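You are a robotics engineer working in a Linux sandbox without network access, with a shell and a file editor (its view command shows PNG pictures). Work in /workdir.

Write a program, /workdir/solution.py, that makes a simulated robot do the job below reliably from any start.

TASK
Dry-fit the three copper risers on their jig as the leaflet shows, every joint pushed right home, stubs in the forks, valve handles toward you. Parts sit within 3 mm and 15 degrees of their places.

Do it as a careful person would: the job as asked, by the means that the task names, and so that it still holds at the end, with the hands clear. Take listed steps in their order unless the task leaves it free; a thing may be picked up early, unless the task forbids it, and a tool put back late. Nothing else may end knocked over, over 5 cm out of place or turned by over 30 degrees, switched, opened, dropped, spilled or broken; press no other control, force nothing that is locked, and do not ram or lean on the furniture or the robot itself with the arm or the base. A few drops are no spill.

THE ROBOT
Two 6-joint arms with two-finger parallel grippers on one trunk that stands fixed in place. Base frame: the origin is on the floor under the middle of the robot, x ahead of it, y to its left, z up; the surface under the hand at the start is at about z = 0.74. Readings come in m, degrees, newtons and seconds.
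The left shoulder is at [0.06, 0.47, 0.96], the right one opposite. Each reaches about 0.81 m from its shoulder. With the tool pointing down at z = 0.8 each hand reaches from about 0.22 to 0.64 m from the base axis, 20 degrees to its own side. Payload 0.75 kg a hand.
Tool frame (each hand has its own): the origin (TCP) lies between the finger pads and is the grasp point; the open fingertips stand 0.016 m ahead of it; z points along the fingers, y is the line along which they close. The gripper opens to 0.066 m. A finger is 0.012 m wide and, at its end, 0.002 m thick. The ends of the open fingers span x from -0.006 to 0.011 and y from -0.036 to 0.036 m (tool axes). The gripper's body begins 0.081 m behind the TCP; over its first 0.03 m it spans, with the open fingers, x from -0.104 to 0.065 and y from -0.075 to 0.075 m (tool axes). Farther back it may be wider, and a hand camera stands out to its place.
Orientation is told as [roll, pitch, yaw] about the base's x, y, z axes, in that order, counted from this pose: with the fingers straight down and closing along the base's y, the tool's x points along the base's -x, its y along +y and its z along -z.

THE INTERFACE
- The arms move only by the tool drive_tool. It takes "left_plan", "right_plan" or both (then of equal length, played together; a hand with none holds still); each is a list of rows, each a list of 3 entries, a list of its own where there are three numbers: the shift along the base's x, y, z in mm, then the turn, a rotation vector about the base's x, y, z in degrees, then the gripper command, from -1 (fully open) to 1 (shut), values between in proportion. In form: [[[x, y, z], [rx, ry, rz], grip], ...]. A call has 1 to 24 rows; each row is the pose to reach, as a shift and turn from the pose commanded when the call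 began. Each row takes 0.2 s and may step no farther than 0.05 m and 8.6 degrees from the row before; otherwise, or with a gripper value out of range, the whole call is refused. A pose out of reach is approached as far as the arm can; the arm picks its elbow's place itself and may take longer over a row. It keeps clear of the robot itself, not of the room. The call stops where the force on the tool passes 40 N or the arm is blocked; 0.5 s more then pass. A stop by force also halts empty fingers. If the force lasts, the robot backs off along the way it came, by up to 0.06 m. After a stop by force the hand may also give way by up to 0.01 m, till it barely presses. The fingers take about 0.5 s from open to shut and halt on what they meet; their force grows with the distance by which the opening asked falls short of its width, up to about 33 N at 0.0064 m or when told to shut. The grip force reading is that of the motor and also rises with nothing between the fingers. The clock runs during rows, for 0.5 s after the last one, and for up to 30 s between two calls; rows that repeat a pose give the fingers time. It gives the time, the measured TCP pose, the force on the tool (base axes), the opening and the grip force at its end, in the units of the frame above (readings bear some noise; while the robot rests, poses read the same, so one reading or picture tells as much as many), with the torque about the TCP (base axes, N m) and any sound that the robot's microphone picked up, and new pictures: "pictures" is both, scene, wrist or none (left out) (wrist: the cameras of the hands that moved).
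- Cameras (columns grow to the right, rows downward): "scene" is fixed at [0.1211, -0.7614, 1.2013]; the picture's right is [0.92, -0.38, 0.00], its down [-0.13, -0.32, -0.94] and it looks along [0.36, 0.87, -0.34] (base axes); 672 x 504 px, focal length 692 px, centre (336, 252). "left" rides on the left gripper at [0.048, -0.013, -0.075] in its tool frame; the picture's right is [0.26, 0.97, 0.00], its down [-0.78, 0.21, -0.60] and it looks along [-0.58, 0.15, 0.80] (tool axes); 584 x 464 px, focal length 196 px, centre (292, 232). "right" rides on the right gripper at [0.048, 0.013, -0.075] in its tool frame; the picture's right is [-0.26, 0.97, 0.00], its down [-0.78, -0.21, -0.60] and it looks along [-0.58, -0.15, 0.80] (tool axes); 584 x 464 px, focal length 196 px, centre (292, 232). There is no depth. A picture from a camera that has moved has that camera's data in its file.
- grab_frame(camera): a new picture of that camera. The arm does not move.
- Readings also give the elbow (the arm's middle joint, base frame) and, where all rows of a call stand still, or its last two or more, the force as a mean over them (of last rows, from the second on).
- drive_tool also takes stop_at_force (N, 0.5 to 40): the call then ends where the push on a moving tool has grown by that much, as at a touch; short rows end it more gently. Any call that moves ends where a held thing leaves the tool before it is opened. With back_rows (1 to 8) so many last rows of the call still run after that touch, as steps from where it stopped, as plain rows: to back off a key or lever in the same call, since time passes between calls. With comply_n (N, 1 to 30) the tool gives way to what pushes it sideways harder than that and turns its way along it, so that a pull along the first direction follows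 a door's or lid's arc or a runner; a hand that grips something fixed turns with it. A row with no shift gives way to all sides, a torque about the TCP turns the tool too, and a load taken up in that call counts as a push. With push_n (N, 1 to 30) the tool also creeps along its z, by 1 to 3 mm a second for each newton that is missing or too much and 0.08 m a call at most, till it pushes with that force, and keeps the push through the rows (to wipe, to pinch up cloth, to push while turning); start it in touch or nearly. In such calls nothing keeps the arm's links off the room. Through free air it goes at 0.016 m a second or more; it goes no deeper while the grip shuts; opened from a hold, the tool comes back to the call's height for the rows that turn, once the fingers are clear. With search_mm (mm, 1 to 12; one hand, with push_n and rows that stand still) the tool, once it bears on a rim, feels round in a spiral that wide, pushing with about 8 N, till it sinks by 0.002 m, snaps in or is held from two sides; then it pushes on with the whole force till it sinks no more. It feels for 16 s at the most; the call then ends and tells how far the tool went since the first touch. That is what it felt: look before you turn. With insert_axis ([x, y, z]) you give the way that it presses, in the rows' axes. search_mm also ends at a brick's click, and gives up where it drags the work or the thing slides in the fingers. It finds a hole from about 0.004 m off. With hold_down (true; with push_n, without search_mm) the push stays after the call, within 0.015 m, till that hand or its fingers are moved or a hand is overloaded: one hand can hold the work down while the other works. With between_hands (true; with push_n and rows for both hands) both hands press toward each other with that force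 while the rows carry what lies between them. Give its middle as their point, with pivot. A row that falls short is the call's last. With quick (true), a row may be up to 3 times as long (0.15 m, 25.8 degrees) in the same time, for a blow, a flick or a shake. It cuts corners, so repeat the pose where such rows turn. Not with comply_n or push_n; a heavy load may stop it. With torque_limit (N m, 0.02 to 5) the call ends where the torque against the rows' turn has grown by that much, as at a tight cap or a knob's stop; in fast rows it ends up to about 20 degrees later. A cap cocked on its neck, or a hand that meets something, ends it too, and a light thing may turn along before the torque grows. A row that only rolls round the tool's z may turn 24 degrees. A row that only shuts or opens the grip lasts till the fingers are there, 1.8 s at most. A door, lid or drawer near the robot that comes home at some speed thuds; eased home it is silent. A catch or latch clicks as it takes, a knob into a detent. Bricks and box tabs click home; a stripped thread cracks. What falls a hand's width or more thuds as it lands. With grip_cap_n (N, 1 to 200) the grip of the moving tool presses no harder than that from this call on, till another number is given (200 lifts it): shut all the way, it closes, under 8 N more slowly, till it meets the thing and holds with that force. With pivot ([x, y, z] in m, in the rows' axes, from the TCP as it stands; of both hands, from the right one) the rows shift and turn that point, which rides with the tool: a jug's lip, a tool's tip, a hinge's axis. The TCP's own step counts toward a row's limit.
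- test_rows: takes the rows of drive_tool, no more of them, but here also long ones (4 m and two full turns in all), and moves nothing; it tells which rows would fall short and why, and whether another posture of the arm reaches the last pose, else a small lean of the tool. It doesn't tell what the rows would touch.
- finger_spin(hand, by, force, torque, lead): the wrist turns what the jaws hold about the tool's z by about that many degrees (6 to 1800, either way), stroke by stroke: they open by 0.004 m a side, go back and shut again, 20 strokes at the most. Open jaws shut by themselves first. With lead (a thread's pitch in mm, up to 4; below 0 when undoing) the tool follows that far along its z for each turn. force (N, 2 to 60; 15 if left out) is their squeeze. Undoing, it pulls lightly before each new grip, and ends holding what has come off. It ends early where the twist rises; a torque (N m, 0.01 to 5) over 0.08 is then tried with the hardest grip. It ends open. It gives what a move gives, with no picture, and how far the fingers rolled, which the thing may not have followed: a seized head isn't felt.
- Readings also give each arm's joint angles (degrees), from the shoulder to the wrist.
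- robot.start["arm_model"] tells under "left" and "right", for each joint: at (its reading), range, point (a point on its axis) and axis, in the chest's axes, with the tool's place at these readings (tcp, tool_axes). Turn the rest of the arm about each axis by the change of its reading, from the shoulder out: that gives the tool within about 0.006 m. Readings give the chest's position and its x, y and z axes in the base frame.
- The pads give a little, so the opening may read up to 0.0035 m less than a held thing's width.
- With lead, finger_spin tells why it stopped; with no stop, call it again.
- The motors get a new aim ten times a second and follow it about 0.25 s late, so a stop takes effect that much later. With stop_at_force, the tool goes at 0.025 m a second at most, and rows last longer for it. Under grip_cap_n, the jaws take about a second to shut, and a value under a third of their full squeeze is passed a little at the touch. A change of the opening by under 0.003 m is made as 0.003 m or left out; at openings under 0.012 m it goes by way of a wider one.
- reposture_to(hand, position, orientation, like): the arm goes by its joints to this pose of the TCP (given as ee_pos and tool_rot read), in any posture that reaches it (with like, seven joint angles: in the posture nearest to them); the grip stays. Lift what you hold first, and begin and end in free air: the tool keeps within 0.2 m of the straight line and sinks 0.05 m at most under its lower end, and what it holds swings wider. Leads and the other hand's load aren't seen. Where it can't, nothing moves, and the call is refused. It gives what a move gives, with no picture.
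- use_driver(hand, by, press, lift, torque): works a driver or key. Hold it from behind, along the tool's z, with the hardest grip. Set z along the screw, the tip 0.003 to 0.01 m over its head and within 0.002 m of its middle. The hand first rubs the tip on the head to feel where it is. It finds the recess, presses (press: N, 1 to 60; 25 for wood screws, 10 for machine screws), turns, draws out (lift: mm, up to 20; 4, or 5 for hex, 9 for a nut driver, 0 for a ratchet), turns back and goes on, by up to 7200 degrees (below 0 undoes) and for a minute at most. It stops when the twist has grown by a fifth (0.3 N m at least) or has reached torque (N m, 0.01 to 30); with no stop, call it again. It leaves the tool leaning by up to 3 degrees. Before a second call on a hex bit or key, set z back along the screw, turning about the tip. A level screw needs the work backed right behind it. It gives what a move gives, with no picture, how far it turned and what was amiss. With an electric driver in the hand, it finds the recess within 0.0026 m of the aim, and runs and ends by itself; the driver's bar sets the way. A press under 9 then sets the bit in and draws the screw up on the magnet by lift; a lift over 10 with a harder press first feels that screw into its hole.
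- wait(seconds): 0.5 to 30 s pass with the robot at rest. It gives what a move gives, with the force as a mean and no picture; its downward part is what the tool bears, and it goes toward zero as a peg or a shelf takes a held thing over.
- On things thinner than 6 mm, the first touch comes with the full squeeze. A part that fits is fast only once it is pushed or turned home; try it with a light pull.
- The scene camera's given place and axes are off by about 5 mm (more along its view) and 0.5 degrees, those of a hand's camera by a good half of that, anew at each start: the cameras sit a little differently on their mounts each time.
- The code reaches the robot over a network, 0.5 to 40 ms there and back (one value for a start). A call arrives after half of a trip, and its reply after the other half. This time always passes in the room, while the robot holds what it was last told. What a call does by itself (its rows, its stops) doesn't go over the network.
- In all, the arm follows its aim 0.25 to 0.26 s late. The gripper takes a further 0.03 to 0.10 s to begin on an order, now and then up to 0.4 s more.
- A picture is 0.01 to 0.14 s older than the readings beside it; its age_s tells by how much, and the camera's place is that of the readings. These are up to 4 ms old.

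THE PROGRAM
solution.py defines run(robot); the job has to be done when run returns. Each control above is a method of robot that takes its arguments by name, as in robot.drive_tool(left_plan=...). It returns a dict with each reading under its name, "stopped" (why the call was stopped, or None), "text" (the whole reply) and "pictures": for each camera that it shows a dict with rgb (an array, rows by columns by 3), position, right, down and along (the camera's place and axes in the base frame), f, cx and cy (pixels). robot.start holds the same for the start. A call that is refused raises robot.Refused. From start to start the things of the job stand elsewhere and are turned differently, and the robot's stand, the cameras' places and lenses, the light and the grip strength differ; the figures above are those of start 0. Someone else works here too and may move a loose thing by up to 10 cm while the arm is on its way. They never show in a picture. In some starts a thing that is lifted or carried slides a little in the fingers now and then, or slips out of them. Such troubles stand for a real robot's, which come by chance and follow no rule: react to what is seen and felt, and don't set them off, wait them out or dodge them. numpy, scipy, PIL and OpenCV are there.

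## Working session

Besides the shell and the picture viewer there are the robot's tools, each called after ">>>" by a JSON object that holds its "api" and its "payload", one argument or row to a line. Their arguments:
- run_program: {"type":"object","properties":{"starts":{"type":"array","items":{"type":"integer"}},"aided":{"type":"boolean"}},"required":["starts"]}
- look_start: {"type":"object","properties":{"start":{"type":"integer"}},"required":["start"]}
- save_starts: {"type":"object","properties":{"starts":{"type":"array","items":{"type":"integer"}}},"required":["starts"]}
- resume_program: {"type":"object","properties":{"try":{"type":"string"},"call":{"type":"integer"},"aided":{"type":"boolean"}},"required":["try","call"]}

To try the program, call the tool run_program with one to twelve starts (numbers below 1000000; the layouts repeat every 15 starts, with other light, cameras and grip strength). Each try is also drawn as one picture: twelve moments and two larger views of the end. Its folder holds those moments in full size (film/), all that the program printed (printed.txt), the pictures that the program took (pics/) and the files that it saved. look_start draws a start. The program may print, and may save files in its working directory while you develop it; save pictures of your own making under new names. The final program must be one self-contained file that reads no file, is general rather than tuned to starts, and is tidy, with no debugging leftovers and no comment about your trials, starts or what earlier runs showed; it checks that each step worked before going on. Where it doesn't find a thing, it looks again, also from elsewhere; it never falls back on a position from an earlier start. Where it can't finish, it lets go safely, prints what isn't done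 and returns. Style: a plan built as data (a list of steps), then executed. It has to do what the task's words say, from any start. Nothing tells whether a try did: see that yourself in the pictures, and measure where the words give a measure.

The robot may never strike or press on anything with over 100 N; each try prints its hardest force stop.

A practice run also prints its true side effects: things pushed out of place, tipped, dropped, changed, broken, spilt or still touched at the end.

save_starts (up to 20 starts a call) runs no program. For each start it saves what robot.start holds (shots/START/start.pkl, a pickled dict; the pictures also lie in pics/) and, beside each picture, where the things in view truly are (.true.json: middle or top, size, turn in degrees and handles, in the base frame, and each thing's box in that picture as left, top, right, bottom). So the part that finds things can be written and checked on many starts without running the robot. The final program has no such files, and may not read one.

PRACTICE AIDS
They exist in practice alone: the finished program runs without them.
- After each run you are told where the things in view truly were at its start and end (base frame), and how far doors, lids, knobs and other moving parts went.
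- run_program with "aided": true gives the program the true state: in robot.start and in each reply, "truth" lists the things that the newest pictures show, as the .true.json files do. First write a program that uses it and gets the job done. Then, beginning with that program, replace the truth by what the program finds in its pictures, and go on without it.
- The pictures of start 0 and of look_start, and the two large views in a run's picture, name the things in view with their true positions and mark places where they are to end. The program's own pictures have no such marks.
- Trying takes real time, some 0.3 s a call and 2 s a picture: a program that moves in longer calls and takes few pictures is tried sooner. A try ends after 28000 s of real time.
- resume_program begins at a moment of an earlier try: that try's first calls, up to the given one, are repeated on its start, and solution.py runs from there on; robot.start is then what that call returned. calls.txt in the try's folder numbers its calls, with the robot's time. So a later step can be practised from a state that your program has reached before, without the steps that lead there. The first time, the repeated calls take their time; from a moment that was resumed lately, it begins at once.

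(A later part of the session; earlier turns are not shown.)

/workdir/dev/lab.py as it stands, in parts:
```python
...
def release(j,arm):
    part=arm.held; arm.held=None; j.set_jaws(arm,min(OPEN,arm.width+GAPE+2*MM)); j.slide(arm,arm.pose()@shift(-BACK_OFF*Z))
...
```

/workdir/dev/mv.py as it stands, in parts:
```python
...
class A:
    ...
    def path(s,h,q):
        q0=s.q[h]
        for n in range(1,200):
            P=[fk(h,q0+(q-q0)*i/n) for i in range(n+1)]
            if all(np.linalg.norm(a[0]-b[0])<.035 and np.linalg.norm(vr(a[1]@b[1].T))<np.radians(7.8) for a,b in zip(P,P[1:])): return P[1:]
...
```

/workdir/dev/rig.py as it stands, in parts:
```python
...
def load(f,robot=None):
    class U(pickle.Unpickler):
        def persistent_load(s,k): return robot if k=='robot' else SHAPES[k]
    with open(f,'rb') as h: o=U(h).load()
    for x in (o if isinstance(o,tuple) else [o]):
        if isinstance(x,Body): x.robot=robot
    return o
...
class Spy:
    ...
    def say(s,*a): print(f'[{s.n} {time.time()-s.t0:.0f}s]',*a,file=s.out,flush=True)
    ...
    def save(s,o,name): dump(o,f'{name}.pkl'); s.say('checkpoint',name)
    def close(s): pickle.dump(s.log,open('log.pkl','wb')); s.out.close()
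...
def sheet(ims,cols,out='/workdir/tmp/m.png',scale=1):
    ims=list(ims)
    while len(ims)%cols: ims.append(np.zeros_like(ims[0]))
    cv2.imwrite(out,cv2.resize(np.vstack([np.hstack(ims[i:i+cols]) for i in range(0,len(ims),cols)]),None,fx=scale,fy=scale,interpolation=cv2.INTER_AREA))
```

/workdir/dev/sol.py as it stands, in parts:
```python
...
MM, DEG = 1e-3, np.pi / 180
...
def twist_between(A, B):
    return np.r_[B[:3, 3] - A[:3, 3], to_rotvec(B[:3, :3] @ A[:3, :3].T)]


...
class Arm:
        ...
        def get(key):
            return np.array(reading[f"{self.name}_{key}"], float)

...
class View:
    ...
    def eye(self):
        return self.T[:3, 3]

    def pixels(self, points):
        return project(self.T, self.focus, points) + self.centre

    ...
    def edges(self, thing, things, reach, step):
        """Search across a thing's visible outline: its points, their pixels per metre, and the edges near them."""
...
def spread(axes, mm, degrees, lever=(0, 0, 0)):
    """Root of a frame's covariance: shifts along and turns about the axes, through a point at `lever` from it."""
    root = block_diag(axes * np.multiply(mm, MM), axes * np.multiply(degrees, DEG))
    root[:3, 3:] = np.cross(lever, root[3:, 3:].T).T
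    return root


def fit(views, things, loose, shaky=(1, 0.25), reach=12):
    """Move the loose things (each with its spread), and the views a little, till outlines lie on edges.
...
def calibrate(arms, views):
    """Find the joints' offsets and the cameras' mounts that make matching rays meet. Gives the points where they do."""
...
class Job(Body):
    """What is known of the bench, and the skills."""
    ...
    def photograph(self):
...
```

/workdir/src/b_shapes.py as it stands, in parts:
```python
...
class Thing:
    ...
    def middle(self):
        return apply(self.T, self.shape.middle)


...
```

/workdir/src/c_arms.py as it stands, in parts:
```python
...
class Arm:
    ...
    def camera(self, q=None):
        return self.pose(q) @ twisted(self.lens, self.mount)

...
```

>>> {"api": "resume_program", "payload": {
  "try": "022_start6",
  "call": 149,
  "aided": true
}}

```text
start 6: the program crashed; ended at 469 s after 72 calls; force stops 0; side effects: rs long3 is still touched; picture: runs/025_start6/film.png
truly, at the start (base frame, m): medium cut tube middle [0.408, 0.172, 0.778], turned 90.0 degrees; medium cut tube middle [0.456, 0.218, 0.778], turned 90.0 degrees; medium cut tube middle [0.504, 0.172, 0.778], turned 90.0 degrees; bright copper tee middle [0.29, 0.131, 0.749], turned -154.0 degrees; bright copper tee middle [0.291, -0.084, 0.749], turned 169.0 degrees; bright copper elbow middle [0.38, -0.019, 0.749], turned 176.0 degrees; long cut tube middle [0.538, -0.19, 0.754], turned 0.0 degrees; bright end cap middle [0.546, 0.14, 0.747], turned 58.0 degrees; long cut tube middle [0.49, -0.19, 0.754], turned 0.0 degrees; bright end cap middle [0.433, -0.026, 0.747], turned 80.0 degrees; long cut tube middle [0.442, -0.19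, 0.754], turned 0.0 degrees; bright end cap middle [0.425, 0.062, 0.747], turned 7.0 degrees; short cut tube middle [0.306, 0.251, 0.762], turned 70.0 degrees; short cut tube middle [0.437, 0.276, 0.762], turned -10.0 degrees; red-handled ball valve middle [0.385, -0.103, 0.765], turned -90.0 degrees; water hammer arrester middle [0.363, 0.21, 0.78], turned 49.0 degrees
truly, at the end (base frame, m): medium cut tube middle [0.408, 0.172, 0.778], turned 90.0 degrees; medium cut tube middle [0.456, 0.218, 0.778], turned 90.0 degrees; medium cut tube middle [0.545, 0.08, 0.8], turned 122.0 degrees; bright copper tee middle [0.537, 0.08, 0.845], turned -89.0 degrees; bright copper tee middle [0.291, -0.084, 0.749], turned 169.0 degrees; bright copper elbow middle [0.38, -0.019, 0.749], turned 176.0 degrees; long cut tube middle [0.538, -0.19, 0.754], turned 0.0 degrees; bright end cap middle [0.546, 0.14, 0.747], turned 58.0 degrees; long cut tube middle [0.49, -0.19, 0.754], turned 0.0 degrees; bright end cap middle [0.433, -0.026, 0.747], turned 80.0 degrees; long cut tube middle [0.469, 0.077, 0.849], turned 98.0 degrees; bright end cap middle [0.425, 0.062, 0.747], turned 7.0 degrees; short cut tube middle [0.306, 0.251, 0.762], turned 70.0 degrees; short cut tube middle [0.437, 0.276, 0.762], turned -10.0 degrees; red-handled ball valve middle [0.385, -0.103, 0.765], turned -90.0 degrees; water hammer arrester middle [0.363, 0.21, 0.78], turned 49.0 degrees
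Traceback (most recent call last):
  File "solution.py", line 10, in run
    mount(j,stub,tee,arm,place)
    ~~~~~^^^^^^^^^^^^^^^^^^^^^^
  File "/workdir/dev/lab.py", line 167, in mount
    j.join(arm,part,base,seat); release(j,arm); j.places[part]=place
    ~~~~~~^^^^^^^^^^^^^^^^^^^^
  File "/workdir/dev/sol.py", line 1173, in join
    raise Trouble(f"the {part.name} would not go home")
sol.Trouble: the long tube would not go home
```

```bash
cd /workdir; cut -c1-220 runs/025_start6/exp.txt | sed 's/tube(545,80,800 t0 y1..) *//'; ls runs/025_start6/*.png
```

```text
[2 2s]   look 0 out 17.1 aside 0.7 bias [ 0.28  2.21 -0.64] tee(537,80,845 t0 y-91) tube(468,82,845 t90 y86)
[7 12s]     peck [ 3.56 -0.25  0.3 ] tube(545,80,801 t0 y118)  tee(538,80,845 t1 y-90) tube(475,79,846 t90 y91)
[8 15s]     push [12.98  3.23  0.51] tube(546,80,801 t3 y118)  tee(541,80,846 t3 y-91) tube(484,81,846 t90 y90)
[9 19s]     home [14.17  4.99  0.34] tube(547,80,801 t4 y118)  tee(542,79,846 t3 y-93) tube(485,81,847 t91 y89)
[10 22s]     rest [ 9.82  3.52 -0.17] tube(545,80,801 t1 y120)  tee(537,79,846 t1 y-90) tube(481,80,845 t89 y88)
[12 24s]   look 1 out 2.8 aside 4.4 bias [ 0.37  1.2  -0.2 ] tube(545,80,801 t1 y120)  tee(537,79,846 t1 y-90) tube(481,80,845 t89 y88)
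[15 29s]   look 2 out 16.2 aside 3.6 bias [1.04 1.09 0.35] tee(537,80,845 t0 y-87) tube(469,80,845 t89 y88)
[21 40s]   look 3 out 13.4 aside 0.7 bias [0.54 0.85 0.3 ] tee(537,80,845 t0 y-87) tube(471,79,846 t89 y92)
[24 45s]   look 4 out 13.4 aside 0.9 bias [-0.18  0.25  1.08] tee(537,80,845 t0 y-87) tube(470,79,845 t89 y91)
[27 50s]   look 5 out 13.5 aside 1.1 bias [-0.7   0.1   1.08] tee(537,80,845 t0 y-87) tube(469,79,846 t89 y92)
[30 54s]   look 6 out 15.7 aside 1.7 bias [-0.23  0.58  0.49] tee(537,80,845 t0 y-87) tube(468,78,845 t89 y92)
[33 61s]     peck [ 2.64 -0.23  0.49] tee(537,80,845 t0 y-87) tube(473,78,846 t91 y93)
[34 64s]     push [7.75 6.09 0.49] tube(547,80,801 t4 y120)  tee(543,79,846 t5 y-90) tube(478,81,847 t91 y91)
[35 67s]     home [ 8.98  9.69 -0.67] tube(547,80,801 t5 y121)  tee(544,79,847 t8 y-88) tube(479,81,847 t90 y88)
[36 73s]     rest [ 6.77  5.38 -2.  ] tube(547,80,801 t3 y121)  tee(542,80,847 t5 y-88) tube(477,80,845 t88 y89)
[38 74s]   look 7 out 6.6 aside 5.5 bias [-0.37  0.22  0.59] tube(547,80,801 t3 y121)  tee(542,80,847 t5 y-88) tube(477,80,845 t88 y89)
[41 80s]   look 8 out 13.3 aside 2.7 bias [-0.67  0.1   1.09] tee(537,80,845 t0 y-87) tube(469,80,845 t89 y90)
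[44 84s]   look 9 out 13.9 aside 2.1 bias [-0.95  0.14  0.72] tee(537,80,845 t0 y-87) tube(468,79,845 t89 y90)
[49 94s]     peck [ 2.99 -0.02  0.95] tee(537,80,845 t0 y-87) tube(472,78,846 t92 y94)
[50 97s]     push [9.18 5.32 0.7 ] tube(547,80,801 t4 y121)  tee(543,79,846 t5 y-89) tube(478,80,847 t92 y92)
[51 100s]     home [10.49  9.57  0.35] tube(547,80,801 t5 y122)  tee(545,79,847 t8 y-88) tube(480,81,848 t91 y90)
[52 104s]     rest [ 7.85  4.97 -0.89] tube(546,80,801 t3 y122)  tee(542,80,846 t5 y-88) tube(477,79,845 t91 y92)
[54 106s]   look 10 out 6.9 aside 6.0 bias [-0.69 -0.02  1.13] tube(546,80,801 t3 y122)  tee(541,80,846 t5 y-88) tube(477,79,845 t91 y92)
[57 112s]   look 11 out 13.0 aside 6.2 bias [-0.55  0.49  0.82] tee(537,80,845 t0 y-89) tube(469,78,846 t91 y92)
[60 116s]   look 12 out 15.5 aside 5.4 bias [-0.    0.59  0.36] tee(537,80,845 t0 y-89) tube(467,79,847 t91 y93)
[66 128s]   look 13 out 14.6 aside 1.1 bias [0.03 0.85 0.57] tee(537,80,845 t0 y-89) tube(467,77,846 t92 y95)
[71 140s]     peck [ 1.64 -0.96  0.53] tee(537,80,845 t0 y-89) tube(471,77,847 t93 y97)
runs/025_start6/002_long .png
runs/025_start6/012_long .png
runs/025_start6/015_long .png
runs/025_start6/021_long .png
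runs/025_start6/024_long .png
runs/025_start6/027_long .png
runs/025_start6/030_long .png
runs/025_start6/038_long .png
runs/025_start6/041_long .png
runs/025_start6/044_long .png
runs/025_start6/054_long .png
runs/025_start6/057_long .png
runs/025_start6/060_long .png
runs/025_start6/066_long .png
runs/025_start6/film.png
```

```bash
cd /workdir; cat >> dev/rig.py <<'E'
def full(v,things,scale=1.3):
    im=cv2.resize(v.rgb[...,::-1],None,fx=scale,fy=scale,interpolation=cv2.INTER_CUBIC)
    for t in things:
        e=(t.landmark or isinstance(t.shape,Kind)) and v.edges(t,things,1,2.5*MM)
        if e:
            for u in ((v.pixels(e[0])+.5)*scale).astype(int): im[u[1]:u[1]+2,u[0]:u[0]+2]=(255,255,0) if t.landmark else (255,0,255)
    return im
E
cat > tmp/a4.py <<'E'
import sys; sys.path.insert(0,'/workdir/dev')
from lab import *
V,th=load('runs/022_start6/stub0.pkl')
for t in th: t.landmark='flange' in t.name or t.name=='jig'
near=[t for t in th if isinstance(t.shape,Kind) and t.middle[2]>.79 and abs(t.middle[1]-.08)<.02]
for v in V: v.T=v.arm.camera(v.counted+v.arm.offset)
T0=[v.T for v in V]; P0=[t.T for t in near]
ims=[full(v,th) for v in V]
for shaky in ((1,.25),(2,.4),(3,.6)):
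  for k in range(2):
    for v,T in zip(V,T0): v.T=T
    for t,T in zip(near,P0): t.T=T
    r=fit(V,th,{t:spread(np.eye(3),2,2) for t in near},shaky)
    print(shaky,[twist_between(T,v.T)/[MM,MM,MM,DEG,DEG,DEG] for v,T in zip(V,T0)],[(t.T[:3,3]-th[0].T[:3,3])/MM for t in near if t.name=='tee'])
sheet(ims+[full(v,th) for v in V],2)
E
python3 tmp/a4.py
```

```text
(1, 0.25) [array([-2.27, -1.18, -0.19, -0.12,  0.06, -0.23]), array([ 0.21,  0.2 , -0.32, -0.12,  0.04, -0.08])] [array([-0.04, 79.86, 61.22])]
(1, 0.25) [array([-2.3 , -1.19, -0.18, -0.11,  0.06, -0.23]), array([ 0.2 ,  0.25, -0.31, -0.13,  0.04, -0.08])] [array([-0.04, 79.89, 61.24])]
(2, 0.4) [array([-2.77, -1.37, -0.27, -0.17, -0.05, -0.2 ]), array([ 0.19,  0.25, -0.42, -0.15,  0.03, -0.09])] [array([ 0.  , 79.77, 61.22])]
(2, 0.4) [array([-3.1 , -1.39, -0.03, -0.27, -0.03, -0.27]), array([ 0.19,  0.24, -0.32, -0.13,  0.04, -0.08])] [array([-0.05, 79.71, 61.16])]
(3, 0.6) [array([-3.54, -0.8 ,  0.05, -0.36, -0.  , -0.46]), array([ 0.16,  0.29, -0.51, -0.17,  0.01, -0.09])] [array([-0.02, 79.73, 61.01])]
(3, 0.6) [array([-3.54, -0.84, -0.  , -0.35, -0.04, -0.47]), array([ 0.15,  0.23, -0.48, -0.16,  0.01, -0.09])] [array([-0.02, 79.63, 61.06])]
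```

View /workdir/tmp/m.png

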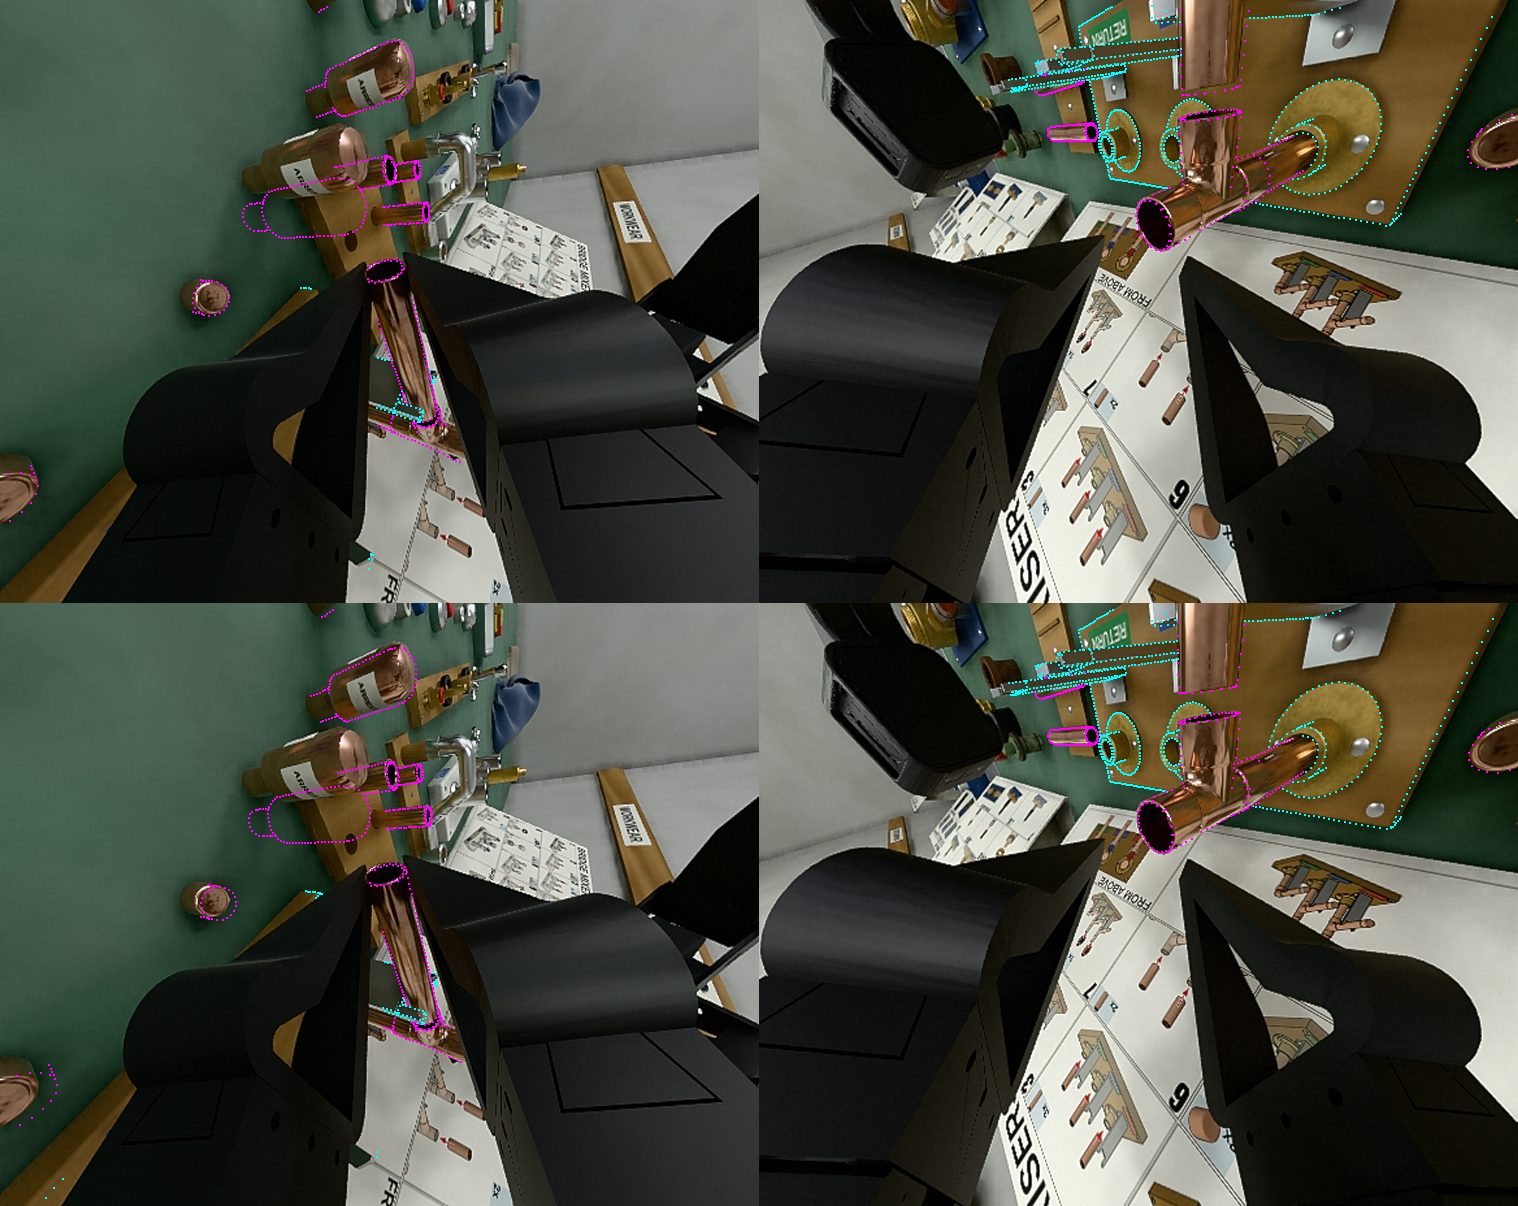

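```bash
cd /workdir
cat > solution.py <<'E'
import sys; sys.path.insert(0,'/workdir/dev')
from rig import *
def run(robot):
    s=Spy(robot); j=Job(s)
    try:
        V=j.photograph(); s.say('photos',time.strftime('%T'))
        P=calibrate(j.arms,V); s.say(len(P))
        T={(t['name'],round(t['centre'][0],2),round(t['centre'][1],2)):t for r in [s.start]+[l[2] for l in s.log] for t in r.get('truth') or []}
        s.save((j,V,P,list(T.values())),'survey')
    finally: s.close()
E
```

```text
(no output)
```

>>> {"api": "run_program", "payload": {
  "starts": [0,1,2,3,4,5,7],
  "aided": true
}}

```text
start 0: the program ran to its end; ended at 98 s after 45 calls; force stops 0; side effects: none; picture: runs/026_start0/film.png
truly, at the start (base frame, m): medium cut tube middle [0.408, 0.172, 0.778], turned 90.0 degrees; medium cut tube middle [0.456, 0.218, 0.778], turned 90.0 degrees; medium cut tube middle [0.504, 0.172, 0.778], turned 90.0 degrees; bright copper tee middle [0.299, 0.065, 0.749], turned -164.0 degrees; bright copper tee middle [0.309, -0.16, 0.749], turned -178.0 degrees; bright copper elbow middle [0.367, -0.015, 0.749], turned 149.0 degrees; long cut tube middle [0.613, -0.201, 0.748], turned 8.0 degrees; bright end cap middle [0.643, 0.16, 0.747], turned -131.0 degrees; long cut tube middle [0.432, -0.066, 0.748], turned -3.0 degrees; bright end cap middle [0.629, -0.126, 0.747], turned 5.0 degrees; long cut tube middle [0.39, -0.107, 0.748], turned -11.0 degrees; bright end cap middle [0.296, -0.031, 0.747], turned 83.0 degrees; short cut tube middle [0.465, 0.277, 0.762], turned -109.0 degrees; short cut tube middle [0.353, 0.333, 0.762], turned 53.0 degrees; red-handled ball valve middle [0.612, -0.007, 0.765], turned -178.0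 degrees; water hammer arrester middle [0.512, 0.249, 0.78], turned -34.0 degrees
truly, at the end (base frame, m): medium cut tube middle [0.408, 0.172, 0.778], turned 90.0 degrees; medium cut tube middle [0.456, 0.218, 0.778], turned 90.0 degrees; medium cut tube middle [0.504, 0.172, 0.778], turned 90.0 degrees; bright copper tee middle [0.299, 0.065, 0.749], turned -164.0 degrees; bright copper tee middle [0.309, -0.16, 0.749], turned -178.0 degrees; bright copper elbow middle [0.367, -0.015, 0.749], turned 149.0 degrees; long cut tube middle [0.613, -0.201, 0.748], turned 8.0 degrees; bright end cap middle [0.643, 0.16, 0.747], turned -131.0 degrees; long cut tube middle [0.432, -0.066, 0.748], turned -3.0 degrees; bright end cap middle [0.629, -0.126, 0.747], turned 5.0 degrees; long cut tube middle [0.39, -0.107, 0.748], turned -11.0 degrees; bright end cap middle [0.296, -0.031, 0.747], turned 83.0 degrees; short cut tube middle [0.465, 0.277, 0.762], turned -109.0 degrees; red-handled ball valve middle [0.612, -0.007, 0.765], turned -178.0 degrees; water hammer arrester middle [0.512, 0.249, 0.78], turned -34.0 degrees; blue-handled ball valve middle [0.392, 0.111, 0.765], turned -120.0 degrees

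start 1: the program ran to its end; ended at 101 s after 47 calls; force stops 0; side effects: none; picture: runs/026_start1/film.png
truly, at the start (base frame, m): medium cut tube middle [0.408, 0.272, 0.778], turned 90.0 degrees; medium cut tube middle [0.456, 0.318, 0.778], turned 90.0 degrees; medium cut tube middle [0.504, 0.272, 0.778], turned 90.0 degrees; bright copper tee middle [0.35, 0.274, 0.749], turned -171.0 degrees; bright copper tee middle [0.287, -0.006, 0.749], turned 170.0 degrees; bright copper elbow middle [0.407, 0.137, 0.749], turned 164.0 degrees; long cut tube middle [0.572, -0.093, 0.748], turned 0.0 degrees; bright end cap middle [0.336, 0.027, 0.747], turned 146.0 degrees; long cut tube middle [0.517, -0.097, 0.754], turned 44.0 degrees; bright end cap middle [0.603, 0.079, 0.747], turned 141.0 degrees; long cut tube middle [0.396, -0.084, 0.748], turned 0.0 degrees; bright end cap middle [0.263, 0.226, 0.747], turned -124.0 degrees; short cut tube middle [0.282, 0.298, 0.762], turned 43.0 degrees; short cut tube middle [0.352, 0.161, 0.762], turned 134.0 degrees; red-handled ball valve middle [0.296, 0.095, 0.765], turned 99.0 degrees; water hammer arrester middle [0.471, 0.375, 0.78], turned -93.0 degrees
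truly, at the end (base frame, m): medium cut tube middle [0.456, 0.318, 0.778], turned 90.0 degrees; bright copper tee middle [0.35, 0.274, 0.749], turned -171.0 degrees; bright copper tee middle [0.287, -0.006, 0.749], turned 170.0 degrees; bright copper elbow middle [0.407, 0.137, 0.749], turned 164.0 degrees; long cut tube middle [0.572, -0.093, 0.748], turned 0.0 degrees; bright end cap middle [0.336, 0.027, 0.747], turned 146.0 degrees; long cut tube middle [0.517, -0.097, 0.754], turned 44.0 degrees; bright end cap middle [0.603, 0.079, 0.747], turned 141.0 degrees; long cut tube middle [0.396, -0.084, 0.748], turned 0.0 degrees; bright end cap middle [0.263, 0.226, 0.747], turned -124.0 degrees; short cut tube middle [0.282, 0.298, 0.762], turned 43.0 degrees; short cut tube middle [0.352, 0.161, 0.762], turned 134.0 degrees; red-handled ball valve middle [0.296, 0.095, 0.765], turned 99.0 degrees; water hammer arrester middle [0.471, 0.375, 0.78], turned -93.0 degrees; blue-handled ball valve middle [0.282, 0.359, 0.765], turned -40.0 degrees; water hammer arrester middle [0.613, -0.029, 0.78], turned 160.0 degrees

start 2: the program ran to its end; ended at 100 s after 46 calls; force stops 0; side effects: none; picture: runs/026_start2/film.png
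truly, at the start (base frame, m): medium cut tube middle [0.458, 0.272, 0.778], turned 90.0 degrees; medium cut tube middle [0.506, 0.318, 0.778], turned 90.0 degrees; medium cut tube middle [0.554, 0.272, 0.778], turned 90.0 degrees; bright copper tee middle [0.374, 0.252, 0.749], turned 175.0 degrees; bright copper tee middle [0.329, -0.097, 0.749], turned -178.0 degrees; bright copper elbow middle [0.385, 0.118, 0.749], turned 141.0 degrees; long cut tube middle [0.663, -0.114, 0.748], turned -20.0 degrees; bright end cap middle [0.447, 0.092, 0.747], turned -97.0 degrees; long cut tube middle [0.558, -0.094, 0.754], turned -178.0 degrees; bright end cap middle [0.473, 0.227, 0.747], turned -150.0 degrees; long cut tube middle [0.451, -0.081, 0.748], turned -17.0 degrees; bright end cap middle [0.335, -0.032, 0.747], turned 71.0 degrees; short cut tube middle [0.431, 0.177, 0.762], turned -96.0 degrees; short cut tube middle [0.471, 0.164, 0.762], turned 20.0 degrees; red-handled ball valve middle [0.434, 0.043, 0.765], turned 117.0 degrees; water hammer arrester middle [0.603, 0.232, 0.78], turned -126.0 degrees
truly, at the end (base frame, m): medium cut tube middle [0.458, 0.272, 0.778], turned 90.0 degrees; medium cut tube middle [0.506, 0.318, 0.778], turned 90.0 degrees; medium cut tube middle [0.554, 0.272, 0.778], turned 90.0 degrees; bright copper tee middle [0.374, 0.252, 0.749], turned 175.0 degrees; bright copper tee middle [0.329, -0.097, 0.749], turned -178.0 degrees; bright copper elbow middle [0.385, 0.118, 0.749], turned 141.0 degrees; long cut tube middle [0.663, -0.114, 0.748], turned -20.0 degrees; bright end cap middle [0.447, 0.092, 0.747], turned -97.0 degrees; long cut tube middle [0.558, -0.094, 0.754], turned -178.0 degrees; bright end cap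 middle [0.473, 0.227, 0.747], turned -150.0 degrees; long cut tube middle [0.451, -0.081, 0.748], turned -17.0 degrees; bright end cap middle [0.335, -0.032, 0.747], turned 71.0 degrees; short cut tube middle [0.431, 0.177, 0.762], turned -96.0 degrees; short cut tube middle [0.471, 0.164, 0.762], turned 20.0 degrees; red-handled ball valve middle [0.434, 0.043, 0.765], turned 117.0 degrees; water hammer arrester middle [0.603, 0.232, 0.78], turned -126.0 degrees

start 3: the program ran to its end; ended at 101 s after 46 calls; force stops 0; side effects: none; picture: runs/026_start3/film.png
truly, at the start (base frame, m): medium cut tube middle [0.408, 0.122, 0.778], turned 90.0 degrees; medium cut tube middle [0.456, 0.168, 0.778], turned 90.0 degrees; medium cut tube middle [0.504, 0.122, 0.778], turned 90.0 degrees; bright copper tee middle [0.328, 0.077, 0.749], turned 174.0 degrees; bright copper tee middle [0.371, -0.265, 0.749], turned -176.0 degrees; bright copper elbow middle [0.407, -0.018, 0.749], turned 154.0 degrees; long cut tube middle [0.614, -0.269, 0.748], turned -14.0 degrees; bright end cap middle [0.275, 0.129, 0.747], turned 118.0 degrees; long cut tube middle [0.514, -0.245, 0.754], turned 35.0 degrees; bright end cap middle [0.266, -0.101, 0.747], turned -153.0 degrees; long cut tube middle [0.442, -0.24, 0.754], turned 0.0 degrees; bright end cap middle [0.305, -0.036, 0.747], turned 60.0 degrees; short cut tube middle [0.275, 0.228, 0.762], turned 177.0 degrees; short cut tube middle [0.309, -0.119, 0.762], turned 50.0 degrees; red-handled ball valve middle [0.443, -0.145, 0.765], turned 122.0 degrees; water hammer arrester middle [0.624, 0.128, 0.78], turned 161.0 degrees
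truly, at the end (base frame, m): medium cut tube middle [0.408, 0.122, 0.778], turned 90.0 degrees; medium cut tube middle [0.456, 0.168, 0.778], turned 90.0 degrees; medium cut tube middle [0.504, 0.122, 0.778], turned 90.0 degrees; bright copper tee middle [0.328, 0.077, 0.749], turned 174.0 degrees; bright copper tee middle [0.371, -0.265, 0.749], turned -176.0 degrees; bright copper elbow middle [0.407, -0.018, 0.749], turned 154.0 degrees; long cut tube middle [0.614, -0.269, 0.748], turned -14.0 degrees; bright end cap middle [0.275, 0.129, 0.747], turned 118.0 degrees; long cut tube middle [0.514, -0.245, 0.754], turned 35.0 degrees; bright end cap middle [0.266, -0.101, 0.747], turned -153.0 degrees; long cut tube middle [0.442, -0.24, 0.754], turned 0.0 degrees; bright end cap middle [0.305, -0.036, 0.747], turned 60.0 degrees; short cut tube middle [0.275, 0.228, 0.762], turned 177.0 degrees; short cut tube middle [0.309, -0.119, 0.762], turned 50.0 degrees; red-handled ball valve middle [0.443, -0.145, 0.765], turned 122.0 degrees; water hammer arrester middle [0.624, 0.128, 0.78], turned 161.0 degrees

start 4: the program ran to its end; ended at 99 s after 46 calls; force stops 0; side effects: none; picture: runs/026_start4/film.png
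truly, at the start (base frame, m): medium cut tube middle [0.458, 0.172, 0.778], turned 90.0 degrees; medium cut tube middle [0.506, 0.218, 0.778], turned 90.0 degrees; medium cut tube middle [0.554, 0.172, 0.778], turned 90.0 degrees; bright copper tee middle [0.372, 0.17, 0.749], turned -159.0 degrees; bright copper tee middle [0.358, -0.206, 0.749], turned 157.0 degrees; bright copper elbow middle [0.463, -0.001, 0.749], turned 140.0 degrees; long cut tube middle [0.662, -0.17, 0.748], turned 22.0 degrees; bright end cap middle [0.485, -0.085, 0.747], turned 32.0 degrees; long cut tube middle [0.407, -0.109, 0.748], turned 9.0 degrees; bright end cap middle [0.314, 0.13, 0.747], turned -131.0 degrees; long cut tube middle [0.458, -0.186, 0.748], turned 3.0 degrees; bright end cap middle [0.416, 0.014, 0.747], turned 6.0 degrees; short cut tube middle [0.434, 0.35, 0.762], turned 41.0 degrees; short cut tube middle [0.539, 0.273, 0.762], turned 80.0 degrees; red-handled ball valve middle [0.651, -0.033, 0.765], turned 15.0 degrees; water hammer arrester middle [0.408, 0.289, 0.78], turned -55.0 degrees
truly, at the end (base frame, m): medium cut tube middle [0.458, 0.172, 0.778], turned 90.0 degrees; medium cut tube middle [0.506, 0.218, 0.778], turned 90.0 degrees; medium cut tube middle [0.554, 0.172, 0.778], turned 90.0 degrees; bright copper tee middle [0.372, 0.17, 0.749], turned -159.0 degrees; bright copper tee middle [0.358, -0.206, 0.749], turned 157.0 degrees; bright copper elbow middle [0.463, -0.001, 0.749], turned 140.0 degrees; long cut tube middle [0.662, -0.17, 0.748], turned 22.0 degrees; bright end cap middle [0.485, -0.085, 0.747], turned 32.0 degrees; long cut tube middle [0.407, -0.109, 0.748], turned 9.0 degrees; bright end cap middle [0.314,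 0.13, 0.747], turned -131.0 degrees; long cut tube middle [0.458, -0.186, 0.748], turned 3.0 degrees; bright end cap middle [0.416, 0.014, 0.747], turned 6.0 degrees; short cut tube middle [0.434, 0.35, 0.762], turned 41.0 degrees; short cut tube middle [0.539, 0.273, 0.762], turned 80.0 degrees; red-handled ball valve middle [0.651, -0.033, 0.765], turned 15.0 degrees; water hammer arrester middle [0.408, 0.289, 0.78], turned -55.0 degrees

start 5: the program ran to its end; ended at 99 s after 45 calls; force stops 0; side effects: none; picture: runs/026_start5/film.png
truly, at the start (base frame, m): medium cut tube middle [0.508, 0.222, 0.778], turned 90.0 degrees; medium cut tube middle [0.556, 0.268, 0.778], turned 90.0 degrees; medium cut tube middle [0.604, 0.222, 0.778], turned 90.0 degrees; bright copper tee middle [0.422, 0.128, 0.749], turned -142.0 degrees; bright copper tee middle [0.413, -0.131, 0.749], turned 177.0 degrees; bright copper elbow middle [0.478, 0.053, 0.749], turned 171.0 degrees; long cut tube middle [0.677, -0.165, 0.748], turned -11.0 degrees; bright end cap middle [0.517, 0.306, 0.747], turned 143.0 degrees; long cut tube middle [0.59, -0.14, 0.754], turned 0.0 degrees; bright end cap middle [0.423, -0.186, 0.747], turned -78.0 degrees; long cut tube middle [0.526, -0.142, 0.754], turned 14.0 degrees; bright end cap middle [0.445, -0.041, 0.747], turned -143.0 degrees; short cut tube middle [0.463, 0.326, 0.762], turned -16.0 degrees; short cut tube middle [0.42, 0.228, 0.762], turned -154.0 degrees; red-handled ball valve middle [0.479, -0.098, 0.765], turned 167.0 degrees; water hammer arrester middle [0.388, 0.335, 0.78], turned 104.0 degrees
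truly, at the end (base frame, m): medium cut tube middle [0.508, 0.222, 0.778], turned 90.0 degrees; medium cut tube middle [0.556, 0.268, 0.778], turned 90.0 degrees; medium cut tube middle [0.604, 0.222, 0.778], turned 90.0 degrees; bright copper tee middle [0.422, 0.128, 0.749], turned -142.0 degrees; bright copper tee middle [0.413, -0.131, 0.749], turned 177.0 degrees; bright copper elbow middle [0.478, 0.053, 0.749], turned 171.0 degrees; long cut tube middle [0.677, -0.165, 0.748], turned -11.0 degrees; bright end cap middle [0.517, 0.306, 0.747], turned 143.0 degrees; long cut tube middle [0.59, -0.14, 0.754], turned 0.0 degrees; bright end cap middle [0.423, -0.186, 0.747], turned -78.0 degrees; long cut tube middle [0.526, -0.142, 0.754], turned 14.0 degrees; bright end cap middle [0.445, -0.041, 0.747], turned -143.0 degrees; short cut tube middle [0.463, 0.326, 0.762], turned -16.0 degrees; short cut tube middle [0.42, 0.228, 0.762], turned -154.0 degrees; red-handled ball valve middle [0.479, -0.098, 0.765], turned 167.0 degrees; water hammer arrester middle [0.388, 0.335, 0.78], turned 104.0 degrees

start 7: the program ran to its end; ended at 99 s after 46 calls; force stops 0; side effects: none; picture: runs/026_start7/film.png
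truly, at the start (base frame, m): medium cut tube middle [0.408, 0.172, 0.778], turned 90.0 degrees; medium cut tube middle [0.456, 0.218, 0.778], turned 90.0 degrees; medium cut tube middle [0.504, 0.172, 0.778], turned 90.0 degrees; bright copper tee middle [0.305, 0.221, 0.749], turned -162.0 degrees; bright copper tee middle [0.302, -0.183, 0.749], turned 139.0 degrees; bright copper elbow middle [0.392, -0.057, 0.749], turned 173.0 degrees; long cut tube middle [0.642, -0.187, 0.748], turned 26.0 degrees; bright end cap middle [0.359, 0.216, 0.747], turned 111.0 degrees; long cut tube middle [0.558, -0.202, 0.754], turned -162.0 degrees; bright end cap middle [0.602, 0.072, 0.747], turned -8.0 degrees; long cut tube middle [0.442, -0.19, 0.754], turned 0.0 degrees; bright end cap middle [0.473, 0.137, 0.747], turned 28.0 degrees; short cut tube middle [0.364, 0.264, 0.762], turned 168.0 degrees; short cut tube middle [0.386, 0.332, 0.762], turned 49.0 degrees; red-handled ball valve middle [0.385, -0.137, 0.765], turned 13.0 degrees; water hammer arrester middle [0.42, 0.098, 0.78], turned 131.0 degrees
truly, at the end (base frame, m): medium cut tube middle [0.408, 0.172, 0.778], turned 90.0 degrees; medium cut tube middle [0.456, 0.218, 0.778], turned 90.0 degrees; medium cut tube middle [0.504, 0.172, 0.778], turned 90.0 degrees; bright copper tee middle [0.305, 0.221, 0.749], turned -162.0 degrees; bright copper tee middle [0.302, -0.183, 0.749], turned 139.0 degrees; bright copper elbow middle [0.392, -0.057, 0.749], turned 173.0 degrees; long cut tube middle [0.642, -0.187, 0.748], turned 26.0 degrees; bright end cap middle [0.359, 0.216, 0.747], turned 111.0 degrees; long cut tube middle [0.558, -0.202, 0.754], turned -162.0 degrees; bright end cap middle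 [0.602, 0.072, 0.747], turned -8.0 degrees; long cut tube middle [0.442, -0.19, 0.754], turned 0.0 degrees; bright end cap middle [0.473, 0.137, 0.747], turned 28.0 degrees; short cut tube middle [0.364, 0.264, 0.762], turned 168.0 degrees; short cut tube middle [0.386, 0.332, 0.762], turned 49.0 degrees; red-handled ball valve middle [0.385, -0.137, 0.765], turned 13.0 degrees; water hammer arrester middle [0.42, 0.098, 0.78], turned 131.0 degrees
```

```bash
cd /workdir; grep photos runs/0{2[6-9],3*}_*/exp.txt
```

```text
runs/026_start0/exp.txt:[45 110s] photos 21:48:45
runs/026_start1/exp.txt:[47 110s] photos 21:48:18
runs/026_start2/exp.txt:[46 110s] photos 21:48:48
runs/026_start3/exp.txt:[46 108s] photos 21:48:16
runs/026_start4/exp.txt:[46 106s] photos 21:48:15
runs/026_start5/exp.txt:[45 108s] photos 21:48:43
runs/026_start7/exp.txt:[46 106s] photos 21:48:14grep: runs/03*_*/exp.txt: No such file or directory
```

```bash
cd /workdir && ls && wc -l src/*.py dev/*.py && cat build.py && cat solution.py
```

```text
build.py
dev
pics
runs
shots
solution.py
src
start0
tmp
   146 src/a_base.py
   306 src/b_shapes.py
   229 src/c_arms.py
   124 src/d_vision.py
    77 src/e_survey.py
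   132 src/f_plan.py
   159 src/g_job.py
    53 dev/cal.py
    14 dev/cal45.py
    17 dev/col.py
    93 dev/ctl.py
    53 dev/dims.py
    79 dev/fit.py
    34 dev/fiterr.py
    27 dev/fitsag.py
   104 dev/geo.py
    49 dev/kin.py
   170 dev/lab.py
    27 dev/load.py
    17 dev/mont.py
    43 dev/mv.py
    17 dev/ortho.py
    19 dev/plot.py
    63 dev/rig.py
    93 dev/sfm.py
  1173 dev/sol.py
  3318 total
import glob,sys
s=''.join(open(f).read() for f in sorted(glob.glob('/workdir/src/[a-z]_*.py')))
open('/workdir/dev/sol.py','w').write(s)
if 'final' in sys.argv: open('/workdir/solution.py','w').write(s)
import sys; sys.path.insert(0,'/workdir/dev')
from rig import *
def run(robot):
    s=Spy(robot); j=Job(s)
    try:
        V=j.photograph(); s.say('photos',time.strftime('%T'))
        P=calibrate(j.arms,V); s.say(len(P))
        T={(t['name'],round(t['centre'][0],2),round(t['centre'][1],2)):t for r in [s.start]+[l[2] for l in s.log] for t in r.get('truth') or []}
        s.save((j,V,P,list(T.values())),'survey')
    finally: s.close()
```

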